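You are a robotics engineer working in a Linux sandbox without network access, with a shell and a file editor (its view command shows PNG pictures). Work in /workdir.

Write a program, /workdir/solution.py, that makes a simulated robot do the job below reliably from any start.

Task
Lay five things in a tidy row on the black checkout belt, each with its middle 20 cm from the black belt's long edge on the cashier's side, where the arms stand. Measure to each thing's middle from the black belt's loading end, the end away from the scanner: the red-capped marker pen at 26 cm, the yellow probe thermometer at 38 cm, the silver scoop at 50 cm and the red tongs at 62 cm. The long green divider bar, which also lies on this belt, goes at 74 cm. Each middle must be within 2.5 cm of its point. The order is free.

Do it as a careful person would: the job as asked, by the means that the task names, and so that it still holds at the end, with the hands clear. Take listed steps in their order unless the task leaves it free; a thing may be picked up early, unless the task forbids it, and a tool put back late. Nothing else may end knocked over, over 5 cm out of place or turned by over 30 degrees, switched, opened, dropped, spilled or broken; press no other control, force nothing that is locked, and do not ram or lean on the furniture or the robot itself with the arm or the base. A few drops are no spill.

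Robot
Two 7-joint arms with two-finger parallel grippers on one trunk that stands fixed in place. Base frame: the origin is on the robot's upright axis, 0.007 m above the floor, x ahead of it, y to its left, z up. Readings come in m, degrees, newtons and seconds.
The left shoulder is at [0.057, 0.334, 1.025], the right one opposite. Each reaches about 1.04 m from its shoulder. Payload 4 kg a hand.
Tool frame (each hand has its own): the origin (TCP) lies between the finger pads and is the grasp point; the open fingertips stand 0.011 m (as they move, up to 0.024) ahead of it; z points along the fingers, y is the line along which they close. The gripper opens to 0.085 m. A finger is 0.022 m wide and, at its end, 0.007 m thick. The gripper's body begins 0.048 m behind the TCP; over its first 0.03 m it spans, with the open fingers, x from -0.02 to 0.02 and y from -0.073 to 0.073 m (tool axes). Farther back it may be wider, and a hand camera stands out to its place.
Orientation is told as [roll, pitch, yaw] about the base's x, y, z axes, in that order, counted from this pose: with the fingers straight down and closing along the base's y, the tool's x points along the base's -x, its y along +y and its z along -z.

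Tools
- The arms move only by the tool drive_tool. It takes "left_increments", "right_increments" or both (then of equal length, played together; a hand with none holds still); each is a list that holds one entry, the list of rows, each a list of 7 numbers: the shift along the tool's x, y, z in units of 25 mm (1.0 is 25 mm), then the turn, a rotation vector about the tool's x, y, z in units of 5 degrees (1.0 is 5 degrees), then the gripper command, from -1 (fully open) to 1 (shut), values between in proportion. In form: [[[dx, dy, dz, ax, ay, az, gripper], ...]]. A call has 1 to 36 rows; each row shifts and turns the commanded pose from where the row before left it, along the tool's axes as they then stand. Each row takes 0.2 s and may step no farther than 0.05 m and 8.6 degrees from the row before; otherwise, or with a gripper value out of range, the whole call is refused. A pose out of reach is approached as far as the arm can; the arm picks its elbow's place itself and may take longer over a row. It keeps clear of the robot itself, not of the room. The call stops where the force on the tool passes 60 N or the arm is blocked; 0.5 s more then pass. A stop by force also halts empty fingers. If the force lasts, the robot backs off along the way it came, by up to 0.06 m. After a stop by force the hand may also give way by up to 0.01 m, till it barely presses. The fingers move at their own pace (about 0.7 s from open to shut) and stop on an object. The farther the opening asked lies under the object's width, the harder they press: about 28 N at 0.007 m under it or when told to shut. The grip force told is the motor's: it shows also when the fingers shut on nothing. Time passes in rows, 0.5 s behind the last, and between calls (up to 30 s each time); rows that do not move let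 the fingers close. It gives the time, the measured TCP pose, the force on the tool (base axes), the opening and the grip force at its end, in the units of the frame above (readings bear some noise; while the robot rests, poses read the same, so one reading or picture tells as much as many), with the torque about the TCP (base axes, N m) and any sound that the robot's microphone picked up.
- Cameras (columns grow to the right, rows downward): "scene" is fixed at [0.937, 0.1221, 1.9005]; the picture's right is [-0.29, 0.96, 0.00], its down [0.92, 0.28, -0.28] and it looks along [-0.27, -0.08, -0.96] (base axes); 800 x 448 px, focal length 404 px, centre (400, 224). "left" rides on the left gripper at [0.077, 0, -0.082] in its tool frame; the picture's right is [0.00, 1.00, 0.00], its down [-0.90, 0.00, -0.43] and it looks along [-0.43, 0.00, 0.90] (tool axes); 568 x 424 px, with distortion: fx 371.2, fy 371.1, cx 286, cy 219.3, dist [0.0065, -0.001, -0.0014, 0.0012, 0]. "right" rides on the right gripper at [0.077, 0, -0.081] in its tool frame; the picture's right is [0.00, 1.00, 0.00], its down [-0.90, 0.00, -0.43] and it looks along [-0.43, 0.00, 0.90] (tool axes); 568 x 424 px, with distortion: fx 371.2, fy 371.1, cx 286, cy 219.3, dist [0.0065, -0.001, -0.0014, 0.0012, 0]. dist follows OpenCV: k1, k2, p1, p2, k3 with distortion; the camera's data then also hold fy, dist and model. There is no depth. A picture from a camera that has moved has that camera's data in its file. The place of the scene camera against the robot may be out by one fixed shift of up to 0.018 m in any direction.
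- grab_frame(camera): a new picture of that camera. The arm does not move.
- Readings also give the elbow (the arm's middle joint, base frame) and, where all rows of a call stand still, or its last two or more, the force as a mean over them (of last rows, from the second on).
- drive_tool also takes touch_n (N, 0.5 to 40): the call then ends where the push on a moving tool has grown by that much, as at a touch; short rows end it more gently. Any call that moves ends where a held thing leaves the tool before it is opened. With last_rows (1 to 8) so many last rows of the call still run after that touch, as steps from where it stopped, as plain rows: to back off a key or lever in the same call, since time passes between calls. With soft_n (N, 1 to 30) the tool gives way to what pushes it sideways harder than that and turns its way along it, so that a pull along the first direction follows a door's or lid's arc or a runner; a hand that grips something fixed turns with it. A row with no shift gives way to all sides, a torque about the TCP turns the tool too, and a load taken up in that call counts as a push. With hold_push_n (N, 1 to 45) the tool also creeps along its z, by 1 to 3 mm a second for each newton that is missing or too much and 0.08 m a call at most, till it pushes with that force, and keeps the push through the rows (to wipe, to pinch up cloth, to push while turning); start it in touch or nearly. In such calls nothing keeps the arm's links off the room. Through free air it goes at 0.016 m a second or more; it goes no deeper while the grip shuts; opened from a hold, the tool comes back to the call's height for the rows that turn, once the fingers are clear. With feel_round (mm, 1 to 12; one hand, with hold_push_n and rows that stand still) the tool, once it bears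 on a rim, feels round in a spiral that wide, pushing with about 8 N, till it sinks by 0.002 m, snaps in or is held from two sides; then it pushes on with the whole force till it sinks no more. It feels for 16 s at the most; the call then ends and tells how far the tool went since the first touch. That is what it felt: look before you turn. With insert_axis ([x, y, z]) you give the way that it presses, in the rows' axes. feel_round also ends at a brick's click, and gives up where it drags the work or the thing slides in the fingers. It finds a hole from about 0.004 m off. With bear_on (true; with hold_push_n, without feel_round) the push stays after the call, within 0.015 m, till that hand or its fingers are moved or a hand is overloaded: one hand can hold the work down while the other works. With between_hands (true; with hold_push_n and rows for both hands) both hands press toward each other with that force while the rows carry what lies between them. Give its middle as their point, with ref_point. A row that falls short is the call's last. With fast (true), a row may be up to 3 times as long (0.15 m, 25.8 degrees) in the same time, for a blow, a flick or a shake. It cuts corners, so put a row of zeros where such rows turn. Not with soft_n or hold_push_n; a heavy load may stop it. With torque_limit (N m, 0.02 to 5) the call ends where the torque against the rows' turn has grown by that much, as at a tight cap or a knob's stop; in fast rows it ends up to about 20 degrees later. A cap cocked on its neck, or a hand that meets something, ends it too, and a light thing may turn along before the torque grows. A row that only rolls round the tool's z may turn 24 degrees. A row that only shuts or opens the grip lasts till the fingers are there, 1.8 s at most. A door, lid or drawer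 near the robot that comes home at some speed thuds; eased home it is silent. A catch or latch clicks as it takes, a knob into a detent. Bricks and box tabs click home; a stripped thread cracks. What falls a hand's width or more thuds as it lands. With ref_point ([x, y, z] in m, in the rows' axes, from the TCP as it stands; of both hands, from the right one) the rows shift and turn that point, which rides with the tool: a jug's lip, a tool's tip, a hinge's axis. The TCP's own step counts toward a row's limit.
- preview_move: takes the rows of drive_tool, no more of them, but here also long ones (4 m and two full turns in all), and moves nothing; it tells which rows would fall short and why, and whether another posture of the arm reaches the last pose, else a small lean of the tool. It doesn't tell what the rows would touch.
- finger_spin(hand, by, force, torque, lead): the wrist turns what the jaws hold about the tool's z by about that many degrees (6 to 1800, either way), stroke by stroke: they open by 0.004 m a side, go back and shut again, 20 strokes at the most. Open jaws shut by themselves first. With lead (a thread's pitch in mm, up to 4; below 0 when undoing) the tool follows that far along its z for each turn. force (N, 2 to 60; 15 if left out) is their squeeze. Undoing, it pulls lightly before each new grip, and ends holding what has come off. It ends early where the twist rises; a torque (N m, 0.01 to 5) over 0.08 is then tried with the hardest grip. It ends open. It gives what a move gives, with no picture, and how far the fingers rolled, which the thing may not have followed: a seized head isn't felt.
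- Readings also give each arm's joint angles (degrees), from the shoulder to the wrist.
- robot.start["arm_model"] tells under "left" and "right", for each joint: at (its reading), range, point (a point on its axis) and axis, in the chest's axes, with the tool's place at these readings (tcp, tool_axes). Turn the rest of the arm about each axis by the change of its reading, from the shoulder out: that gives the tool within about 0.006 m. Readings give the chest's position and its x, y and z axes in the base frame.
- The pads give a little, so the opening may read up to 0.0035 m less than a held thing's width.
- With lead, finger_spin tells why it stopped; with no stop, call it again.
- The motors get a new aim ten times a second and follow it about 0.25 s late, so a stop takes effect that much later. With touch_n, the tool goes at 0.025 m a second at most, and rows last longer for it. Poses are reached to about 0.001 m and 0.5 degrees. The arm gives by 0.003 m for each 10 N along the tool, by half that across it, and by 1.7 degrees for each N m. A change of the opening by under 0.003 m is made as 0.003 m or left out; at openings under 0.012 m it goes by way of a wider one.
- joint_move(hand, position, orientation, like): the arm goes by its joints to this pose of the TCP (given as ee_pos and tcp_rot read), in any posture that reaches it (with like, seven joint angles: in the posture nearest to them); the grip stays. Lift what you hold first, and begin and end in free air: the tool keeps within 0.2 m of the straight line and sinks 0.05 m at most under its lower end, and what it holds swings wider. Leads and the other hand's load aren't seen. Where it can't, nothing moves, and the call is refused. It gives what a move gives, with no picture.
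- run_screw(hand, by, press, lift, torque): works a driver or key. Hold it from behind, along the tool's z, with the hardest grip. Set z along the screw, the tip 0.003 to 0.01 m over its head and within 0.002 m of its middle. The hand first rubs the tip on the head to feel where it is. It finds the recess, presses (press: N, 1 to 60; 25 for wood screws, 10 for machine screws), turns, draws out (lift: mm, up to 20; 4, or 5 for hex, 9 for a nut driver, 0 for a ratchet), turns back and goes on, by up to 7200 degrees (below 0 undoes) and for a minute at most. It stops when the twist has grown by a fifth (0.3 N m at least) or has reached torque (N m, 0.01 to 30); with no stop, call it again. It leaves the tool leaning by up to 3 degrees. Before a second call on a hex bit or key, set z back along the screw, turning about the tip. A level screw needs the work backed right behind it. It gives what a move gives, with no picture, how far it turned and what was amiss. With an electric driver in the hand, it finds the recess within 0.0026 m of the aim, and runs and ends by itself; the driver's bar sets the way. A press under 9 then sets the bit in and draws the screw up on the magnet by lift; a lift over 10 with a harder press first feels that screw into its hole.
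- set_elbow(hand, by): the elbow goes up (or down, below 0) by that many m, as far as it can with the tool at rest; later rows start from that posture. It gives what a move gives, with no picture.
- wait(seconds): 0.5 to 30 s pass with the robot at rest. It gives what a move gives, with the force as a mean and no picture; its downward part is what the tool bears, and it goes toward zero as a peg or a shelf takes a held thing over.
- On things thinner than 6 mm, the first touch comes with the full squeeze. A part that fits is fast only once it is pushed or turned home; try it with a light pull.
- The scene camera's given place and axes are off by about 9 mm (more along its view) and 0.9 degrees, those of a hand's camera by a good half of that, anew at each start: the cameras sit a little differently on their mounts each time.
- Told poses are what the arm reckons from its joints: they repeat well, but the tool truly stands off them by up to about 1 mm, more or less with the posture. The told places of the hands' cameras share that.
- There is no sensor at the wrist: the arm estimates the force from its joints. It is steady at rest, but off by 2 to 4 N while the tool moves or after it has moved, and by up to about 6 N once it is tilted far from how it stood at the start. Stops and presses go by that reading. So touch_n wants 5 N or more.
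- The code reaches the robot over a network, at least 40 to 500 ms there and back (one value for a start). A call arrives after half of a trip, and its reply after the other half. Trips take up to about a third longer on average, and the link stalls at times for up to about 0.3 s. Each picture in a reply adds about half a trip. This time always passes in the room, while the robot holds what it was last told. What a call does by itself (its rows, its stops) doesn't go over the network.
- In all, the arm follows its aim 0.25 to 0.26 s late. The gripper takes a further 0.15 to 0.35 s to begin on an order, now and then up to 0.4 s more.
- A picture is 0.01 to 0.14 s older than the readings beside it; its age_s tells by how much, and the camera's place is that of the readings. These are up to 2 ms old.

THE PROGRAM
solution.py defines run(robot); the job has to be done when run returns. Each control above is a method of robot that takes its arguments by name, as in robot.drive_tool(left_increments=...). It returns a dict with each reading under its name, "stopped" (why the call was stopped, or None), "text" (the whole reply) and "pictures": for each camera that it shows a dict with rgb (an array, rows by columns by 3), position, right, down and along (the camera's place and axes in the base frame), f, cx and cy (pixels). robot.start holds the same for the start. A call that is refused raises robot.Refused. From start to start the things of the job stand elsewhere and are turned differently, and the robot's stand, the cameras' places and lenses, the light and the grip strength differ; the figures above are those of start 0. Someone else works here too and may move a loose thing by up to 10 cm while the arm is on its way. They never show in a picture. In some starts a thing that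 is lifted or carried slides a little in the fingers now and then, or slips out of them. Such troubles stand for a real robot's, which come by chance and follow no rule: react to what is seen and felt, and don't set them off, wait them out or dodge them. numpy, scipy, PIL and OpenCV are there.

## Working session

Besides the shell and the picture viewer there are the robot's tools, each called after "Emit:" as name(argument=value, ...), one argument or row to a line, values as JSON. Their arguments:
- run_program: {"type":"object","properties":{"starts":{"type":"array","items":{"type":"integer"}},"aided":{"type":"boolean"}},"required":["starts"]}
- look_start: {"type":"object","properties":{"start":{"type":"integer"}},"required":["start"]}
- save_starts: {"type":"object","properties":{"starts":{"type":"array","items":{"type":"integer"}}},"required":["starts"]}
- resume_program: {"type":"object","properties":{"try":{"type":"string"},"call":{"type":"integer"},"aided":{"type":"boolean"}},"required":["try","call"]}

Start 0 reads:
time_s: 0.0
left_ee_pos: [0.3924, 0.2405, 1.1722]
left_tcp_rot: [0.0, 0.0, 0.0]
left_contact_force: [0.0, 0.0, 0.0]
left_torque: [0.0, 0.0, 0.0]
left_gripper_width: 0.0853
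left_grip_force: 0.0
left_joint angles: [-34.3, 10.0, -60.1, 77.5, 8.7, 97.4, 155.7]
left_elbow: [0.1109, 0.3752, 1.4398]
right_ee_pos: [0.354, -0.1288, 1.1716]
right_tcp_rot: [0.0, -0.1, -0.1]
right_contact_force: [0.0, 0.0, 0.0]
right_torque: [0.0, 0.0, 0.0]
right_gripper_width: 0.0853
right_grip_force: 0.1
right_joint angles: [33.4, 6.0, -1.0, 77.1, 0.1, 96.8, 145.6]
right_elbow: [0.0991, -0.31, 1.4432]
chest position: [0.0001, -0.0002, 1.0248]
chest axes: [[1.0, -0.0003, 0.0], [0.0003, 1.0, 0.0], [0.0, 0.0, 1.0]]
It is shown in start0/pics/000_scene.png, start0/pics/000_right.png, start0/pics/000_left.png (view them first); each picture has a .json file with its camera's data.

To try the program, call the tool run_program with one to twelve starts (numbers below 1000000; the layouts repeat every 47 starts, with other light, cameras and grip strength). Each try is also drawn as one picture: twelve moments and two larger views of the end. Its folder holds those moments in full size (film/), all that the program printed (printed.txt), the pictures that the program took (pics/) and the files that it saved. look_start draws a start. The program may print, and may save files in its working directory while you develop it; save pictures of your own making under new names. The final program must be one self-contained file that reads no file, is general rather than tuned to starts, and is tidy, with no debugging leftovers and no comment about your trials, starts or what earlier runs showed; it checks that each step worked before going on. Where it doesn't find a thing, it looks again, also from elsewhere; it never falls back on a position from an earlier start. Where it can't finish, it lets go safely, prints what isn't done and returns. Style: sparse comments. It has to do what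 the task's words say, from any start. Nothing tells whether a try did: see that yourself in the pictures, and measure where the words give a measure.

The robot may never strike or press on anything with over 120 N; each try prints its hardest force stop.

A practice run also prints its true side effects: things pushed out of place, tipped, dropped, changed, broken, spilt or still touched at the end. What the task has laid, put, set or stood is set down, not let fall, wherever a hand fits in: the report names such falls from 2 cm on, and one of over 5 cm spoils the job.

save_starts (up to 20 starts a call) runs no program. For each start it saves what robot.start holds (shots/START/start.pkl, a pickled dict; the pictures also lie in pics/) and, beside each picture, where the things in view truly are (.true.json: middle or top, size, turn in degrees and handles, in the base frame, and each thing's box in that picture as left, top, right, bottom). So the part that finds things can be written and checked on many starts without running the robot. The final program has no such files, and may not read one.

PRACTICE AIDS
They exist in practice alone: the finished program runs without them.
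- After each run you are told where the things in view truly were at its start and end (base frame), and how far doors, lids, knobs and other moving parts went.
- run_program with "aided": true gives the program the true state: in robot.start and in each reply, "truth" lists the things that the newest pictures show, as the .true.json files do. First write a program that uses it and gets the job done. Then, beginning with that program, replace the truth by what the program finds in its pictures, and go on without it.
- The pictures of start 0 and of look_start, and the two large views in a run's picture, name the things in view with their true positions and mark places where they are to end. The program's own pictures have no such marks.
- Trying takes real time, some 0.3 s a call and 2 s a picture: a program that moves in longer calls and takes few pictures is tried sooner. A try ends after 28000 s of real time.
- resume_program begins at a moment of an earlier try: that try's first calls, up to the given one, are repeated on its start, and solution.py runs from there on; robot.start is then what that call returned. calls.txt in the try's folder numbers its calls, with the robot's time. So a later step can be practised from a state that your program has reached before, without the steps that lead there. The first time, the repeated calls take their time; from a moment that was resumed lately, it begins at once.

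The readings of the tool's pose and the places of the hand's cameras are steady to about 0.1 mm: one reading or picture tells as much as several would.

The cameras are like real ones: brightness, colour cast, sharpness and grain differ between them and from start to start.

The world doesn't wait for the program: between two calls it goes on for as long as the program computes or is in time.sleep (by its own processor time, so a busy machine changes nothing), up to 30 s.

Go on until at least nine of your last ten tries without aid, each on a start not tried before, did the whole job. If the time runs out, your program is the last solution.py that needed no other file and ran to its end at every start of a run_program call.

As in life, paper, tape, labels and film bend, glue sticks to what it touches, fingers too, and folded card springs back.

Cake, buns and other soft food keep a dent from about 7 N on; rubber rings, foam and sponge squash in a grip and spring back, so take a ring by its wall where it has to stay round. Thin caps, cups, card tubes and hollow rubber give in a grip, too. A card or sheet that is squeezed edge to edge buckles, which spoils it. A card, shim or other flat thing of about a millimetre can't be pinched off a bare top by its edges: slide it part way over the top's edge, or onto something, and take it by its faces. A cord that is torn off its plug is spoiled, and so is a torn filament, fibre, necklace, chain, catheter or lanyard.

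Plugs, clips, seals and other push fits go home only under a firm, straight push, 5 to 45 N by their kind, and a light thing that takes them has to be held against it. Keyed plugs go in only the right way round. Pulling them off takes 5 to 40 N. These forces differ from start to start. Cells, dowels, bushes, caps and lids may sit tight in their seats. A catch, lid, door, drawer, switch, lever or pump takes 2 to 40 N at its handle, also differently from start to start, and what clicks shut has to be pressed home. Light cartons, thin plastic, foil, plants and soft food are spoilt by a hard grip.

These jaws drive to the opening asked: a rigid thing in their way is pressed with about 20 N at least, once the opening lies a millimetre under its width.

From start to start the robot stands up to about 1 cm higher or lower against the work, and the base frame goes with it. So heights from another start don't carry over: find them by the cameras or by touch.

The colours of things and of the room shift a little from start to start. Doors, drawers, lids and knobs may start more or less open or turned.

```bash
cd /workdir; ls -laR . | head -50; cat start0/pics/*.json; nproc; python3 -c "import cv2,scipy,numpy;print(cv2.__version__,scipy.__version__,numpy.__version__)"; pip list 2>/dev/null
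```

```text
.:
total 16
drwxr-xr-x  4 agent agent 4096 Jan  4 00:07 .
drwxr-xr-x 22 root  root  4096 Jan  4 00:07 ..
drwxr-xr-x  2 agent agent 4096 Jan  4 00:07 pics
drwxr-xr-x  3 agent agent 4096 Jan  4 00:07 start0

./pics:
total 8
drwxr-xr-x 2 agent agent 4096 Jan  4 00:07 .
drwxr-xr-x 4 agent agent 4096 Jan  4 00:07 ..

./start0:
total 12
drwxr-xr-x 3 agent agent 4096 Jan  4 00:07 .
drwxr-xr-x 4 agent agent 4096 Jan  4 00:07 ..
drwxr-xr-x 2 agent agent 4096 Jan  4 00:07 pics

./start0/pics:
total 1304
drwxr-xr-x 2 agent agent   4096 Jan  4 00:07 .
drwxr-xr-x 3 agent agent   4096 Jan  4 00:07 ..
-rw-r--r-- 1 agent agent    275 Jan  1  1970 000_left.json
-rw-r--r-- 1 agent agent 331534 Jan  1  1970 000_left.png
-rw-r--r-- 1 agent agent    273 Jan  1  1970 000_right.json
-rw-r--r-- 1 agent agent 350400 Jan  1  1970 000_right.png
-rw-r--r-- 1 agent agent    197 Jan  1  1970 000_scene.json
-rw-r--r-- 1 agent agent 629256 Jan  1  1970 000_scene.png
{"position": [0.3151, 0.2403, 1.2545], "right": [0.0022, 1.0, -0.0002], "down": [0.9024, -0.0019, 0.4309], "along": [0.4309, -0.0011, -0.9024], "f": 371.2, "cx": 286.0, "cy": 219.3, "fy": 371.1, "dist": [0.0065, -0.001, -0.0014, 0.0012, 0], "model": "radial", "age_s": 0.114}{"position": [0.2774, -0.1287, 1.2519], "right": [0.003, 1.0, 0.0007], "down": [0.9018, -0.003, 0.4321], "along": [0.4321, -0.0006, -0.9018], "f": 371.2, "cx": 286.0, "cy": 219.3, "fy": 371.1, "dist": [0.0065, -0.001, -0.0014, 0.0012, 0], "model": "radial", "age_s": 0.095}{"position": [0.937, 0.1221, 1.9005], "right": [-0.2904, 0.9569, 0.0], "down": [0.9189, 0.2789, -0.2791], "along": [-0.2671, -0.0811, -0.9603], "f": 403.5, "cx": 400.0, "cy": 224.0, "age_s": 0.113}2
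4.12.0 1.16.1 2.3.5
```

View /workdir/start0/pics/000_scene.png

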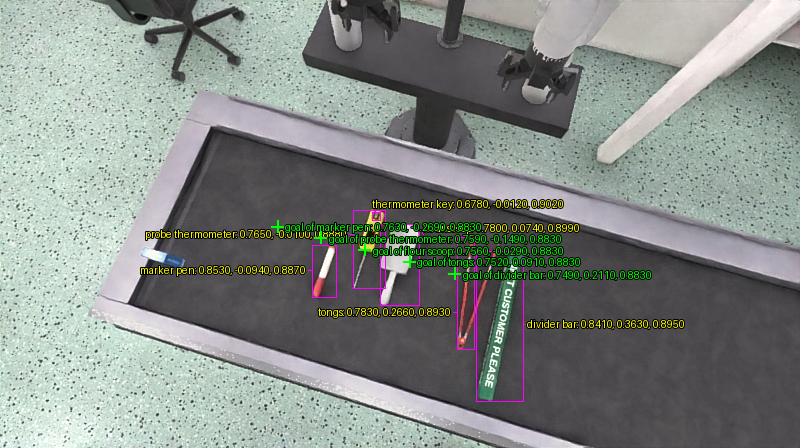

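View /workdir/start0/pics/000_right.png

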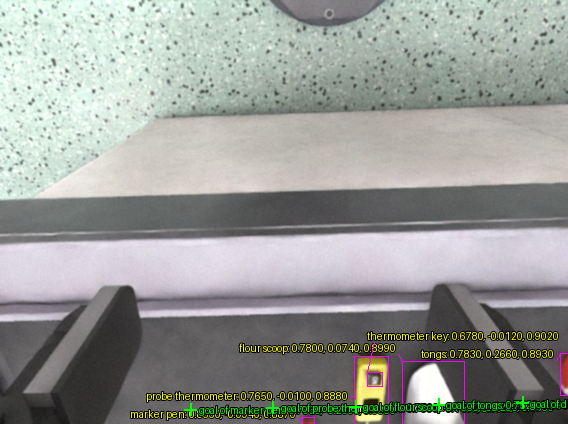

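View /workdir/start0/pics/000_left.png

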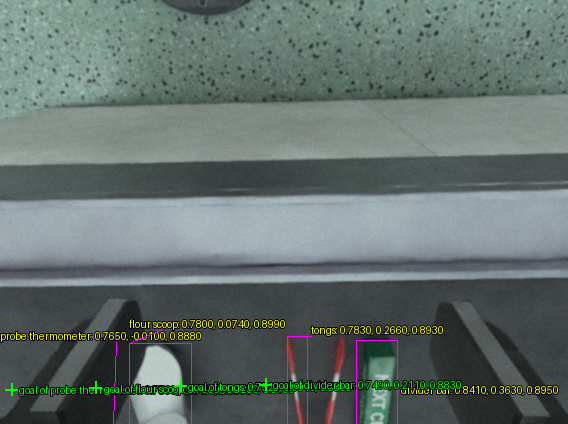

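Emit:
save_starts(
  starts=[0,1,2,3,4,5,6,7,8,9,10,11,12,13,14,15,16,17,18,19],
)

```text
shots/0: start.pkl, pics/000_scene.true.json, pics/000_right.true.json, pics/000_left.true.json
shots/1: start.pkl, pics/000_scene.true.json, pics/000_right.true.json, pics/000_left.true.json
shots/2: start.pkl, pics/000_scene.true.json, pics/000_right.true.json, pics/000_left.true.json
shots/3: start.pkl, pics/000_scene.true.json, pics/000_right.true.json, pics/000_left.true.json
shots/4: start.pkl, pics/000_scene.true.json, pics/000_right.true.json, pics/000_left.true.json
shots/5: start.pkl, pics/000_scene.true.json, pics/000_right.true.json, pics/000_left.true.json
shots/6: start.pkl, pics/000_scene.true.json, pics/000_right.true.json, pics/000_left.true.json
shots/7: start.pkl, pics/000_scene.true.json, pics/000_right.true.json, pics/000_left.true.json
shots/8: start.pkl, pics/000_scene.true.json, pics/000_right.true.json, pics/000_left.true.json
shots/9: start.pkl, pics/000_scene.true.json, pics/000_right.true.json, pics/000_left.true.json
shots/10: start.pkl, pics/000_scene.true.json, pics/000_right.true.json, pics/000_left.true.json
shots/11: start.pkl, pics/000_scene.true.json, pics/000_right.true.json, pics/000_left.true.json
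shots/12: start.pkl, pics/000_scene.true.json, pics/000_right.true.json, pics/000_left.true.json
shots/13: start.pkl, pics/000_scene.true.json, pics/000_right.true.json, pics/000_left.true.json
shots/14: start.pkl, pics/000_scene.true.json, pics/000_right.true.json, pics/000_left.true.json
shots/15: start.pkl, pics/000_scene.true.json, pics/000_right.true.json, pics/000_left.true.json
shots/16: start.pkl, pics/000_scene.true.json, pics/000_right.true.json, pics/000_left.true.json
shots/17: start.pkl, pics/000_scene.true.json, pics/000_right.true.json, pics/000_left.true.json
shots/18: start.pkl, pics/000_scene.true.json, pics/000_right.true.json, pics/000_left.true.json
shots/19: start.pkl, pics/000_scene.true.json, pics/000_right.true.json, pics/000_left.true.json
```

```bash
cd /workdir; ls -R shots | head -30; cat shots/0/pics/*scene*.true.json; free -g
```

```text
shots:
0
1
10
11
12
13
14
15
16
17
18
19
2
3
4
5
6
7
8
9

shots/0:
pics
start.pkl

shots/0/pics:
000_left.json
000_left.png
000_left.true.json
{"time_s": 0.0, "things": [{"name": "marker pen", "centre": [0.853, -0.094, 0.887], "size": [0.135, 0.02, 0.018], "yaw": 2.0, "tilt": 0, "foot_top_z": [0.878, 0.896], "box": [312, 245, 336, 297]}, {"name": "lane six belt", "top": [0.802, 0.292, 0.878], "size": [1.4, 0.44], "yaw": -88.0}, {"name": "probe thermometer", "centre": [0.765, -0.01, 0.888], "size": [0.21, 0.038, 0.02], "yaw": 2.0, "tilt": 0, "foot_top_z": [0.878, 0.898], "box": [353, 210, 385, 288]}, {"name": "flour scoop", "centre": [0.78, 0.074, 0.899], "size": [0.219, 0.075, 0.041], "yaw": 2.0, "tilt": 0, "foot_top_z": [0.878, 0.919], "handles": [[0.845, 0.077, 0.903]], "box": [380, 224, 419, 305]}, {"name": "tongs", "centre": [0.783, 0.266, 0.893], "size": [0.269, 0.045, 0.03], "yaw": -178.0, "tilt": 0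, "foot_top_z": [0.878, 0.908], "handles": [[0.815, 0.282, 0.893]], "box": [457, 237, 474, 349]}, {"name": "divider bar", "centre": [0.841, 0.363, 0.895], "size": [0.36, 0.034, 0.034], "yaw": 2.0, "tilt": 0, "foot_top_z": [0.878, 0.912], "box": [476, 251, 523, 401]}, {"name": "thermometer key", "centre": [0.678, -0.012, 0.902], "handles": [[0.678, -0.012, 0.906]], "moves": "slides", "axis": [0.0, 0.0, -1.0], "now": -0.0, "shut_open": [0.0, 0.004], "box": [372, 212, 380, 220]}]}               total        used        free      shared  buff/cache   available
Mem:               3           0           3           0           0           3
Swap:              0           0           0
```

Emit:
save_starts(
  starts=[20,21,22,23,24,25,26,27,28,29,30,31,32,33,34,35],
)

```text
shots/20: start.pkl, pics/000_scene.true.json, pics/000_right.true.json, pics/000_left.true.json
shots/21: start.pkl, pics/000_scene.true.json, pics/000_right.true.json, pics/000_left.true.json
shots/22: start.pkl, pics/000_scene.true.json, pics/000_right.true.json, pics/000_left.true.json
shots/23: start.pkl, pics/000_scene.true.json, pics/000_right.true.json, pics/000_left.true.json
shots/24: start.pkl, pics/000_scene.true.json, pics/000_right.true.json, pics/000_left.true.json
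shots/25: start.pkl, pics/000_scene.true.json, pics/000_right.true.json, pics/000_left.true.json
shots/26: start.pkl, pics/000_scene.true.json, pics/000_right.true.json, pics/000_left.true.json
shots/27: start.pkl, pics/000_scene.true.json, pics/000_right.true.json, pics/000_left.true.json
shots/28: start.pkl, pics/000_scene.true.json, pics/000_right.true.json, pics/000_left.true.json
shots/29: start.pkl, pics/000_scene.true.json, pics/000_right.true.json, pics/000_left.true.json
shots/30: start.pkl, pics/000_scene.true.json, pics/000_right.true.json, pics/000_left.true.json
shots/31: start.pkl, pics/000_scene.true.json, pics/000_right.true.json, pics/000_left.true.json
shots/32: start.pkl, pics/000_scene.true.json, pics/000_right.true.json, pics/000_left.true.json
shots/33: start.pkl, pics/000_scene.true.json, pics/000_right.true.json, pics/000_left.true.json
shots/34: start.pkl, pics/000_scene.true.json, pics/000_right.true.json, pics/000_left.true.json
shots/35: start.pkl, pics/000_scene.true.json, pics/000_right.true.json, pics/000_left.true.json
```

```bash
cd /workdir; mkdir -p dev; cat > dev/show.py <<'E'
import json,pickle,numpy as np,cv2,glob
for s in range(20):
    t=json.load(open(f'shots/{s}/pics/000_scene.true.json'))['things']
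    print(s)
    for x in t:
        if x['name']=='thermometer key': continue
        print('   ',x['name'],x.get('centre',x.get('top')),x.get('size'),x.get('yaw'),x.get('tilt'),x.get('handles'))
d=pickle.load(open('shots/0/start.pkl','rb'))
for k,v in d.items():
    if k!='pictures': print(k,v)
print({k:{a:b for a,b in v.items() if a!='rgb'} for k,v in d['pictures'].items()})
ims=[cv2.imread(f'shots/{s}/pics/000_scene.png') for s in range(20)]
for k in range(0,18,6):
    cv2.imwrite(f'dev/m{k}.png',np.vstack([np.hstack(ims[k+i:k+i+2]) for i in (0,2,4)]))
E
python3 dev/show.py
```

```text
0
    marker pen [0.853, -0.094, 0.887] [0.135, 0.02, 0.018] 2.0 0 None
    lane six belt [0.802, 0.292, 0.878] [1.4, 0.44] -88.0 None None
    probe thermometer [0.765, -0.01, 0.888] [0.21, 0.038, 0.02] 2.0 0 None
    flour scoop [0.78, 0.074, 0.899] [0.219, 0.075, 0.041] 2.0 0 [[0.845, 0.077, 0.903]]
    tongs [0.783, 0.266, 0.893] [0.269, 0.045, 0.03] -178.0 0 [[0.815, 0.282, 0.893]]
    divider bar [0.841, 0.363, 0.895] [0.36, 0.034, 0.034] 2.0 0 None
1
    marker pen [0.779, -0.034, 0.889] [0.135, 0.02, 0.018] 1.0 0 None
    lane six belt [0.808, 0.312, 0.88] [1.4, 0.44] -89.0 None None
    probe thermometer [0.794, 0.064, 0.89] [0.21, 0.038, 0.02] 1.0 0 None
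    flour scoop [0.872, 0.177, 0.901] [0.219, 0.075, 0.041] 1.0 0 [[0.938, 0.18, 0.905]]
    tongs [0.901, 0.275, 0.895] [0.269, 0.045, 0.03] -179.0 0 [[0.932, 0.291, 0.895]]
    divider bar [0.851, 0.418, 0.897] [0.36, 0.034, 0.034] 1.0 0 None
2
    marker pen [0.662, 0.174, 0.889] [0.135, 0.02, 0.018] 5.0 0 None
    lane six belt [0.775, 0.391, 0.88] [1.4, 0.44] -85.0 None None
    probe thermometer [0.748, 0.324, 0.89] [0.21, 0.038, 0.02] 5.0 0 None
    flour scoop [0.777, 0.396, 0.9] [0.219, 0.075, 0.041] 5.0 0 [[0.842, 0.403, 0.904]]
    tongs [0.679, 0.472, 0.895] [0.269, 0.045, 0.03] -175.0 0 [[0.71, 0.489, 0.895]]
    divider bar [0.779, 0.595, 0.897] [0.36, 0.034, 0.034] 5.0 0 None
3
    marker pen [0.913, -0.191, 0.892] [0.135, 0.02, 0.018] -1.0 0 None
    lane six belt [0.795, 0.056, 0.883] [1.4, 0.44] -91.0 None None
    probe thermometer [0.77, -0.139, 0.893] [0.21, 0.038, 0.02] -1.0 0 None
    flour scoop [0.898, -0.039, 0.904] [0.219, 0.075, 0.041] -1.0 0 [[0.963, -0.038, 0.908]]
    tongs [0.858, 0.091, 0.898] [0.269, 0.045, 0.03] 179.0 0 [[0.89, 0.105, 0.898]]
    divider bar [0.874, 0.465, 0.9] [0.36, 0.034, 0.034] -1.0 0 None
4
    marker pen [0.784, 0.029, 0.892] [0.135, 0.02, 0.018] 7.0 0 None
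    lane six belt [0.798, 0.361, 0.883] [1.4, 0.44] -83.0 None None
    probe thermometer [0.841, 0.083, 0.893] [0.21, 0.038, 0.02] 7.0 0 None
    flour scoop [0.833, 0.178, 0.904] [0.219, 0.075, 0.041] 7.0 0 [[0.897, 0.187, 0.908]]
    tongs [0.758, 0.322, 0.898] [0.269, 0.045, 0.03] -173.0 0 [[0.788, 0.34, 0.898]]
    divider bar [0.842, 0.5, 0.9] [0.36, 0.034, 0.034] 7.0 0 None
5
    marker pen [0.669, -0.085, 0.896] [0.135, 0.02, 0.018] 5.0 0 None
    lane six belt [0.817, 0.125, 0.887] [1.4, 0.44] -85.0 None None
    probe thermometer [0.941, -0.029, 0.897] [0.21, 0.038, 0.02] 5.0 0 None
    flour scoop [0.932, 0.121, 0.907] [0.219, 0.075, 0.041] 5.0 0 [[0.997, 0.128, 0.911]]
    tongs [0.784, 0.268, 0.902] [0.269, 0.045, 0.03] -175.0 0 [[0.814, 0.285, 0.902]]
    divider bar [0.755, 0.516, 0.904] [0.36, 0.034, 0.034] 5.0 0 None
6
    marker pen [0.794, -0.088, 0.891] [0.135, 0.02, 0.018] 6.0 0 None
    lane six belt [0.815, 0.045, 0.882] [1.4, 0.44] -84.0 None None
    probe thermometer [0.919, -0.008, 0.892] [0.21, 0.038, 0.02] 6.0 0 None
    flour scoop [0.755, 0.076, 0.903] [0.219, 0.075, 0.041] 6.0 0 [[0.82, 0.085, 0.907]]
    tongs [0.704, 0.272, 0.897] [0.269, 0.045, 0.03] -174.0 0 [[0.734, 0.29, 0.897]]
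    divider bar [0.811, 0.454, 0.899] [0.36, 0.034, 0.034] 6.0 0 None
7
    marker pen [0.655, -0.093, 0.886] [0.135, 0.02, 0.018] -5.0 0 None
    lane six belt [0.85, 0.256, 0.877] [1.4, 0.44] -95.0 None None
    probe thermometer [0.684, 0.026, 0.887] [0.21, 0.038, 0.02] -5.0 0 None
    flour scoop [0.804, 0.136, 0.898] [0.219, 0.075, 0.041] -5.0 0 [[0.87, 0.131, 0.902]]
    tongs [0.761, 0.223, 0.892] [0.269, 0.045, 0.03] 175.0 0 [[0.794, 0.235, 0.892]]
    divider bar [0.893, 0.342, 0.894] [0.36, 0.034, 0.034] -5.0 0 None
8
    marker pen [0.858, -0.126, 0.89] [0.135, 0.02, 0.018] 1.0 0 None
    lane six belt [0.833, 0.265, 0.881] [1.4, 0.44] -89.0 None None
    probe thermometer [0.821, -0.026, 0.891] [0.21, 0.038, 0.02] 1.0 0 None
    flour scoop [0.887, 0.155, 0.901] [0.219, 0.075, 0.041] 1.0 0 [[0.953, 0.157, 0.905]]
    tongs [0.75, 0.316, 0.896] [0.269, 0.045, 0.03] -179.0 0 [[0.782, 0.331, 0.896]]
    divider bar [0.778, 0.543, 0.898] [0.36, 0.034, 0.034] 1.0 0 None
9
    marker pen [0.881, -0.138, 0.903] [0.135, 0.02, 0.018] -5.0 0 None
    lane six belt [0.861, 0.166, 0.894] [1.4, 0.44] -95.0 None None
    probe thermometer [0.923, -0.04, 0.904] [0.21, 0.038, 0.02] -5.0 0 None
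    flour scoop [0.709, 0.071, 0.915] [0.219, 0.075, 0.041] -5.0 0 [[0.775, 0.066, 0.919]]
    tongs [0.772, 0.255, 0.909] [0.269, 0.045, 0.03] 175.0 0 [[0.805, 0.267, 0.909]]
    divider bar [0.945, 0.338, 0.911] [0.36, 0.034, 0.034] -5.0 0 None
10
    marker pen [0.784, -0.173, 0.893] [0.135, 0.02, 0.018] 2.0 0 None
    lane six belt [0.801, 0.212, 0.884] [1.4, 0.44] -88.0 None None
    probe thermometer [0.747, -0.016, 0.894] [0.21, 0.038, 0.02] 2.0 0 None
    flour scoop [0.776, 0.105, 0.905] [0.219, 0.075, 0.041] 2.0 0 [[0.841, 0.108, 0.909]]
    tongs [0.715, 0.196, 0.899] [0.269, 0.045, 0.03] -178.0 0 [[0.747, 0.211, 0.899]]
    divider bar [0.812, 0.38, 0.901] [0.36, 0.034, 0.034] 2.0 0 None
11
    marker pen [0.854, -0.113, 0.903] [0.135, 0.02, 0.018] -2.0 0 None
    lane six belt [0.823, 0.272, 0.894] [1.4, 0.44] -92.0 None None
    probe thermometer [0.712, -0.003, 0.904] [0.21, 0.038, 0.02] -2.0 0 None
    flour scoop [0.844, 0.159, 0.915] [0.219, 0.075, 0.041] -2.0 0 [[0.91, 0.158, 0.919]]
    tongs [0.841, 0.251, 0.909] [0.269, 0.045, 0.03] 178.0 0 [[0.874, 0.264, 0.909]]
    divider bar [0.848, 0.61, 0.911] [0.36, 0.034, 0.034] -2.0 0 None
12
    marker pen [0.699, -0.219, 0.89] [0.135, 0.02, 0.018] -2.0 0 None
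    lane six belt [0.815, 0.161, 0.881] [1.4, 0.44] -92.0 None None
    probe thermometer [0.834, -0.049, 0.891] [0.21, 0.038, 0.02] -2.0 0 None
    flour scoop [0.754, 0.043, 0.902] [0.219, 0.075, 0.041] -2.0 0 [[0.82, 0.042, 0.906]]
    tongs [0.877, 0.132, 0.896] [0.269, 0.045, 0.03] 178.0 0 [[0.909, 0.145, 0.896]]
    divider bar [0.759, 0.301, 0.898] [0.36, 0.034, 0.034] -2.0 0 None
13
    marker pen [0.817, -0.103, 0.888] [0.135, 0.02, 0.018] 5.0 0 None
    lane six belt [0.838, 0.099, 0.879] [1.4, 0.44] -85.0 None None
    probe thermometer [0.904, -0.049, 0.889] [0.21, 0.038, 0.02] 5.0 0 None
    flour scoop [0.806, 0.042, 0.9] [0.219, 0.075, 0.041] 5.0 0 [[0.871, 0.049, 0.904]]
    tongs [0.713, 0.235, 0.894] [0.269, 0.045, 0.03] -175.0 0 [[0.743, 0.253, 0.894]]
    divider bar [0.829, 0.492, 0.896] [0.36, 0.034, 0.034] 5.0 0 None
14
    marker pen [0.771, 0.022, 0.887] [0.135, 0.02, 0.018] 1.0 0 None
    lane six belt [0.797, 0.251, 0.878] [1.4, 0.44] -89.0 None None
    probe thermometer [0.759, 0.103, 0.888] [0.21, 0.038, 0.02] 1.0 0 None
    flour scoop [0.66, 0.212, 0.898] [0.219, 0.075, 0.041] 1.0 0 [[0.725, 0.214, 0.902]]
    tongs [0.847, 0.306, 0.893] [0.269, 0.045, 0.03] -179.0 0 [[0.879, 0.321, 0.893]]
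    divider bar [0.83, 0.462, 0.895] [0.36, 0.034, 0.034] 1.0 0 None
15
    marker pen [0.719, 0.004, 0.901] [0.135, 0.02, 0.018] 3.0 0 None
    lane six belt [0.781, 0.343, 0.892] [1.4, 0.44] -87.0 None None
    probe thermometer [0.644, 0.103, 0.902] [0.21, 0.038, 0.02] 3.0 0 None
    flour scoop [0.64, 0.299, 0.913] [0.219, 0.075, 0.041] 3.0 0 [[0.705, 0.304, 0.917]]
    tongs [0.691, 0.419, 0.907] [0.269, 0.045, 0.03] -177.0 0 [[0.722, 0.435, 0.907]]
    divider bar [0.706, 0.741, 0.909] [0.36, 0.034, 0.034] 3.0 0 None
16
    marker pen [0.85, -0.139, 0.888] [0.135, 0.02, 0.018] 4.0 0 None
    lane six belt [0.783, 0.355, 0.879] [1.4, 0.44] -86.0 None None
    probe thermometer [0.736, 0.01, 0.889] [0.21, 0.038, 0.02] 4.0 0 None
    flour scoop [0.84, 0.102, 0.899] [0.219, 0.075, 0.041] 4.0 0 [[0.905, 0.107, 0.903]]
    tongs [0.785, 0.313, 0.894] [0.269, 0.045, 0.03] -176.0 0 [[0.816, 0.33, 0.894]]
    divider bar [0.727, 0.484, 0.896] [0.36, 0.034, 0.034] 4.0 0 None
17
    marker pen [0.81, -0.141, 0.895] [0.135, 0.02, 0.018] 2.0 0 None
    lane six belt [0.829, 0.32, 0.886] [1.4, 0.44] -88.0 None None
    probe thermometer [0.916, -0.094, 0.896] [0.21, 0.038, 0.02] 2.0 0 None
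    flour scoop [0.812, 0.105, 0.906] [0.219, 0.075, 0.041] 2.0 0 [[0.878, 0.109, 0.91]]
    tongs [0.912, 0.229, 0.901] [0.269, 0.045, 0.03] -178.0 0 [[0.943, 0.245, 0.901]]
    divider bar [0.861, 0.541, 0.903] [0.36, 0.034, 0.034] 2.0 0 None
18
    marker pen [0.947, -0.257, 0.9] [0.135, 0.02, 0.018] 2.0 0 None
    lane six belt [0.814, 0.203, 0.891] [1.4, 0.44] -88.0 None None
    probe thermometer [0.924, -0.052, 0.901] [0.21, 0.038, 0.02] 2.0 0 None
    flour scoop [0.829, 0.065, 0.912] [0.219, 0.075, 0.041] 2.0 0 [[0.894, 0.068, 0.916]]
    tongs [0.802, 0.151, 0.906] [0.269, 0.045, 0.03] -178.0 0 [[0.834, 0.167, 0.906]]
    divider bar [0.784, 0.31, 0.908] [0.36, 0.034, 0.034] 2.0 0 None
19
    marker pen [0.631, -0.177, 0.9] [0.135, 0.02, 0.018] -5.0 0 None
    lane six belt [0.842, 0.223, 0.891] [1.4, 0.44] -95.0 None None
    probe thermometer [0.693, -0.017, 0.901] [0.21, 0.038, 0.02] -5.0 0 None
    flour scoop [0.713, 0.062, 0.912] [0.219, 0.075, 0.041] -5.0 0 [[0.778, 0.058, 0.916]]
    tongs [0.884, 0.179, 0.906] [0.269, 0.045, 0.03] 175.0 0 [[0.917, 0.191, 0.906]]
    divider bar [0.834, 0.284, 0.908] [0.36, 0.034, 0.034] -5.0 0 None
stopped None
text time_s: 0.0
left_ee_pos: [0.3924, 0.2405, 1.1722]
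left_tcp_rot: [0.0, 0.0, 0.0]
left_contact_force: [0.0, 0.0, 0.0]
left_torque: [0.0, 0.0, 0.0]
left_gripper_width: 0.0853
left_grip_force: 0.0
left_joint angles: [-34.3, 10.0, -60.1, 77.5, 8.7, 97.4, 155.7]
left_elbow: [0.1109, 0.3752, 1.4398]
right_ee_pos: [0.354, -0.1288, 1.1716]
right_tcp_rot: [0.0, -0.1, -0.1]
right_contact_force: [0.0, 0.0, 0.0]
right_torque: [0.0, 0.0, 0.0]
right_gripper_width: 0.0853
right_grip_force: 0.1
right_joint angles: [33.4, 6.0, -1.0, 77.1, 0.1, 96.8, 145.6]
right_elbow: [0.0991, -0.31, 1.4432]
chest position: [0.0001, -0.0002, 1.0248]
chest axes: [[1.0, -0.0003, 0.0], [0.0003, 1.0, 0.0], [0.0, 0.0, 1.0]]
time_s 0.0
left_ee_pos [0.3924, 0.2405, 1.1722]
left_tcp_rot [0.0, 0.0, 0.0]
left_contact_force [0.0, 0.0, 0.0]
left_torque [0.0, 0.0, 0.0]
left_gripper_width 0.0853
left_grip_force 0.0
left_joint angles [-34.3, 10.0, -60.1, 77.5, 8.7, 97.4, 155.7]
left_elbow [0.1109, 0.3752, 1.4398]
right_ee_pos [0.354, -0.1288, 1.1716]
right_tcp_rot [0.0, -0.1, -0.1]
right_contact_force [0.0, 0.0, 0.0]
right_torque [0.0, 0.0, 0.0]
right_gripper_width 0.0853
right_grip_force 0.1
right_joint angles [33.4, 6.0, -1.0, 77.1, 0.1, 96.8, 145.6]
right_elbow [0.0991, -0.31, 1.4432]
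chest position [0.0001, -0.0002, 1.0248]
chest axes [[1.0, -0.0003, 0.0], [0.0003, 1.0, 0.0], [0.0, 0.0, 1.0]]
arm_model {'left': {'at': [-34.28, 9.96, -60.07, 77.49, 8.69, 97.38, 155.73], 'range': [[-175.0, 175.0], [-126.0, 126.0], [-175.0, 175.0], [2.0, 145.0], [-175.0, 175.0], [-117.0, 117.0], [-175.0, 175.0]], 'point': [[0.06, 0.33, -0.1284], [0.057, 0.3344, 0.0], [0.0834, 0.3602, 0.2072], [0.1108, 0.375, 0.4154], [0.2965, 0.2843, 0.4432], [0.3922, 0.2409, 0.4569], [0.3922, 0.2407, 0.2895]], 'axis': [[0.0, 0.0, -1.0], [-0.5632, 0.8263, 0.0], [0.1429, 0.0974, 0.9849], [0.4244, 0.893, -0.1499], [0.9039, -0.4079, 0.1291], [0.4113, 0.9115, -0.0001], [0.0006, -0.0003, -1.0]], 'slides': [False, False, False, False, False, False, False], 'tcp': [0.3923, 0.2407, 0.1474], 'tool_axes': [[-1.0, 0.0003, -0.0006], [0.0003, 1.0, -0.0003], [0.0006, -0.0003, -1.0]]}, 'right': {'at': [33.37, 5.98, -0.95, 77.14, 0.13, 96.77, 145.62], 'range': [[-175.0, 175.0], [-126.0, 126.0], [-175.0, 175.0], [2.0, 145.0], [-175.0, 175.0], [-117.0, 117.0], [-175.0, 175.0]], 'point': [[0.06, -0.33, -0.1284], [0.063, -0.3345, 0.0], [0.0848, -0.3278, 0.2092], [0.0995, -0.3104, 0.4185], [0.2668, -0.1885, 0.4435], [0.3536, -0.1291, 0.4562], [0.3538, -0.1289, 0.2887]], 'axis': [[0.0, 0.0, 1.0], [-0.5501, 0.8351, 0.0], [-0.087, -0.0573, -0.9946], [-0.5638, 0.8259, 0.0017], [-0.8201, -0.5595, -0.1198], [-0.5635, 0.8261, -0.0006], [-0.002, -0.0006, 1.0]], 'slides': [False, False, False, False, False, False, False], 'tcp': [0.3541, -0.1288, 0.1467], 'tool_axes': [[-1.0, 0.0014, -0.002], [0.0014, 1.0, 0.0006], [0.002, 0.0006, -1.0]]}}
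{'scene': {'position': array([0.937 , 0.1221, 1.9005]), 'right': array([-0.2904,  0.9569,  0.    ]), 'down': array([ 0.9189,  0.2789, -0.2791]), 'along': array([-0.2671, -0.0811, -0.9603]), 'f': 403.5, 'cx': 400.0, 'cy': 224.0, 'age_s': 0.113}, 'right': {'position': array([ 0.2774, -0.1287,  1.2519]), 'right': array([3.e-03, 1.e+00, 7.e-04]), 'down': array([ 0.9018, -0.003 ,  0.4321]), 'along': array([ 4.321e-01, -6.000e-04, -9.018e-01]), 'f': 371.2, 'cx': 286.0, 'cy': 219.3, 'fy': 371.1, 'dist': array([ 0.0065, -0.001 , -0.0014,  0.0012,  0.    ]), 'model': 'radial', 'age_s': 0.095}, 'left': {'position': array([0.3151, 0.2403, 1.2545]), 'right': array([ 2.2e-03,  1.0e+00, -2.0e-04]), 'down': array([ 0.9024, -0.0019,  0.4309]), 'along': array([ 0.4309, -0.0011, -0.9024]), 'f': 371.2, 'cx': 286.0, 'cy': 219.3, 'fy': 371.1, 'dist': array([ 0.0065, -0.001 , -0.0014,  0.0012,  0.    ]), 'model': 'radial', 'age_s': 0.114}}
```

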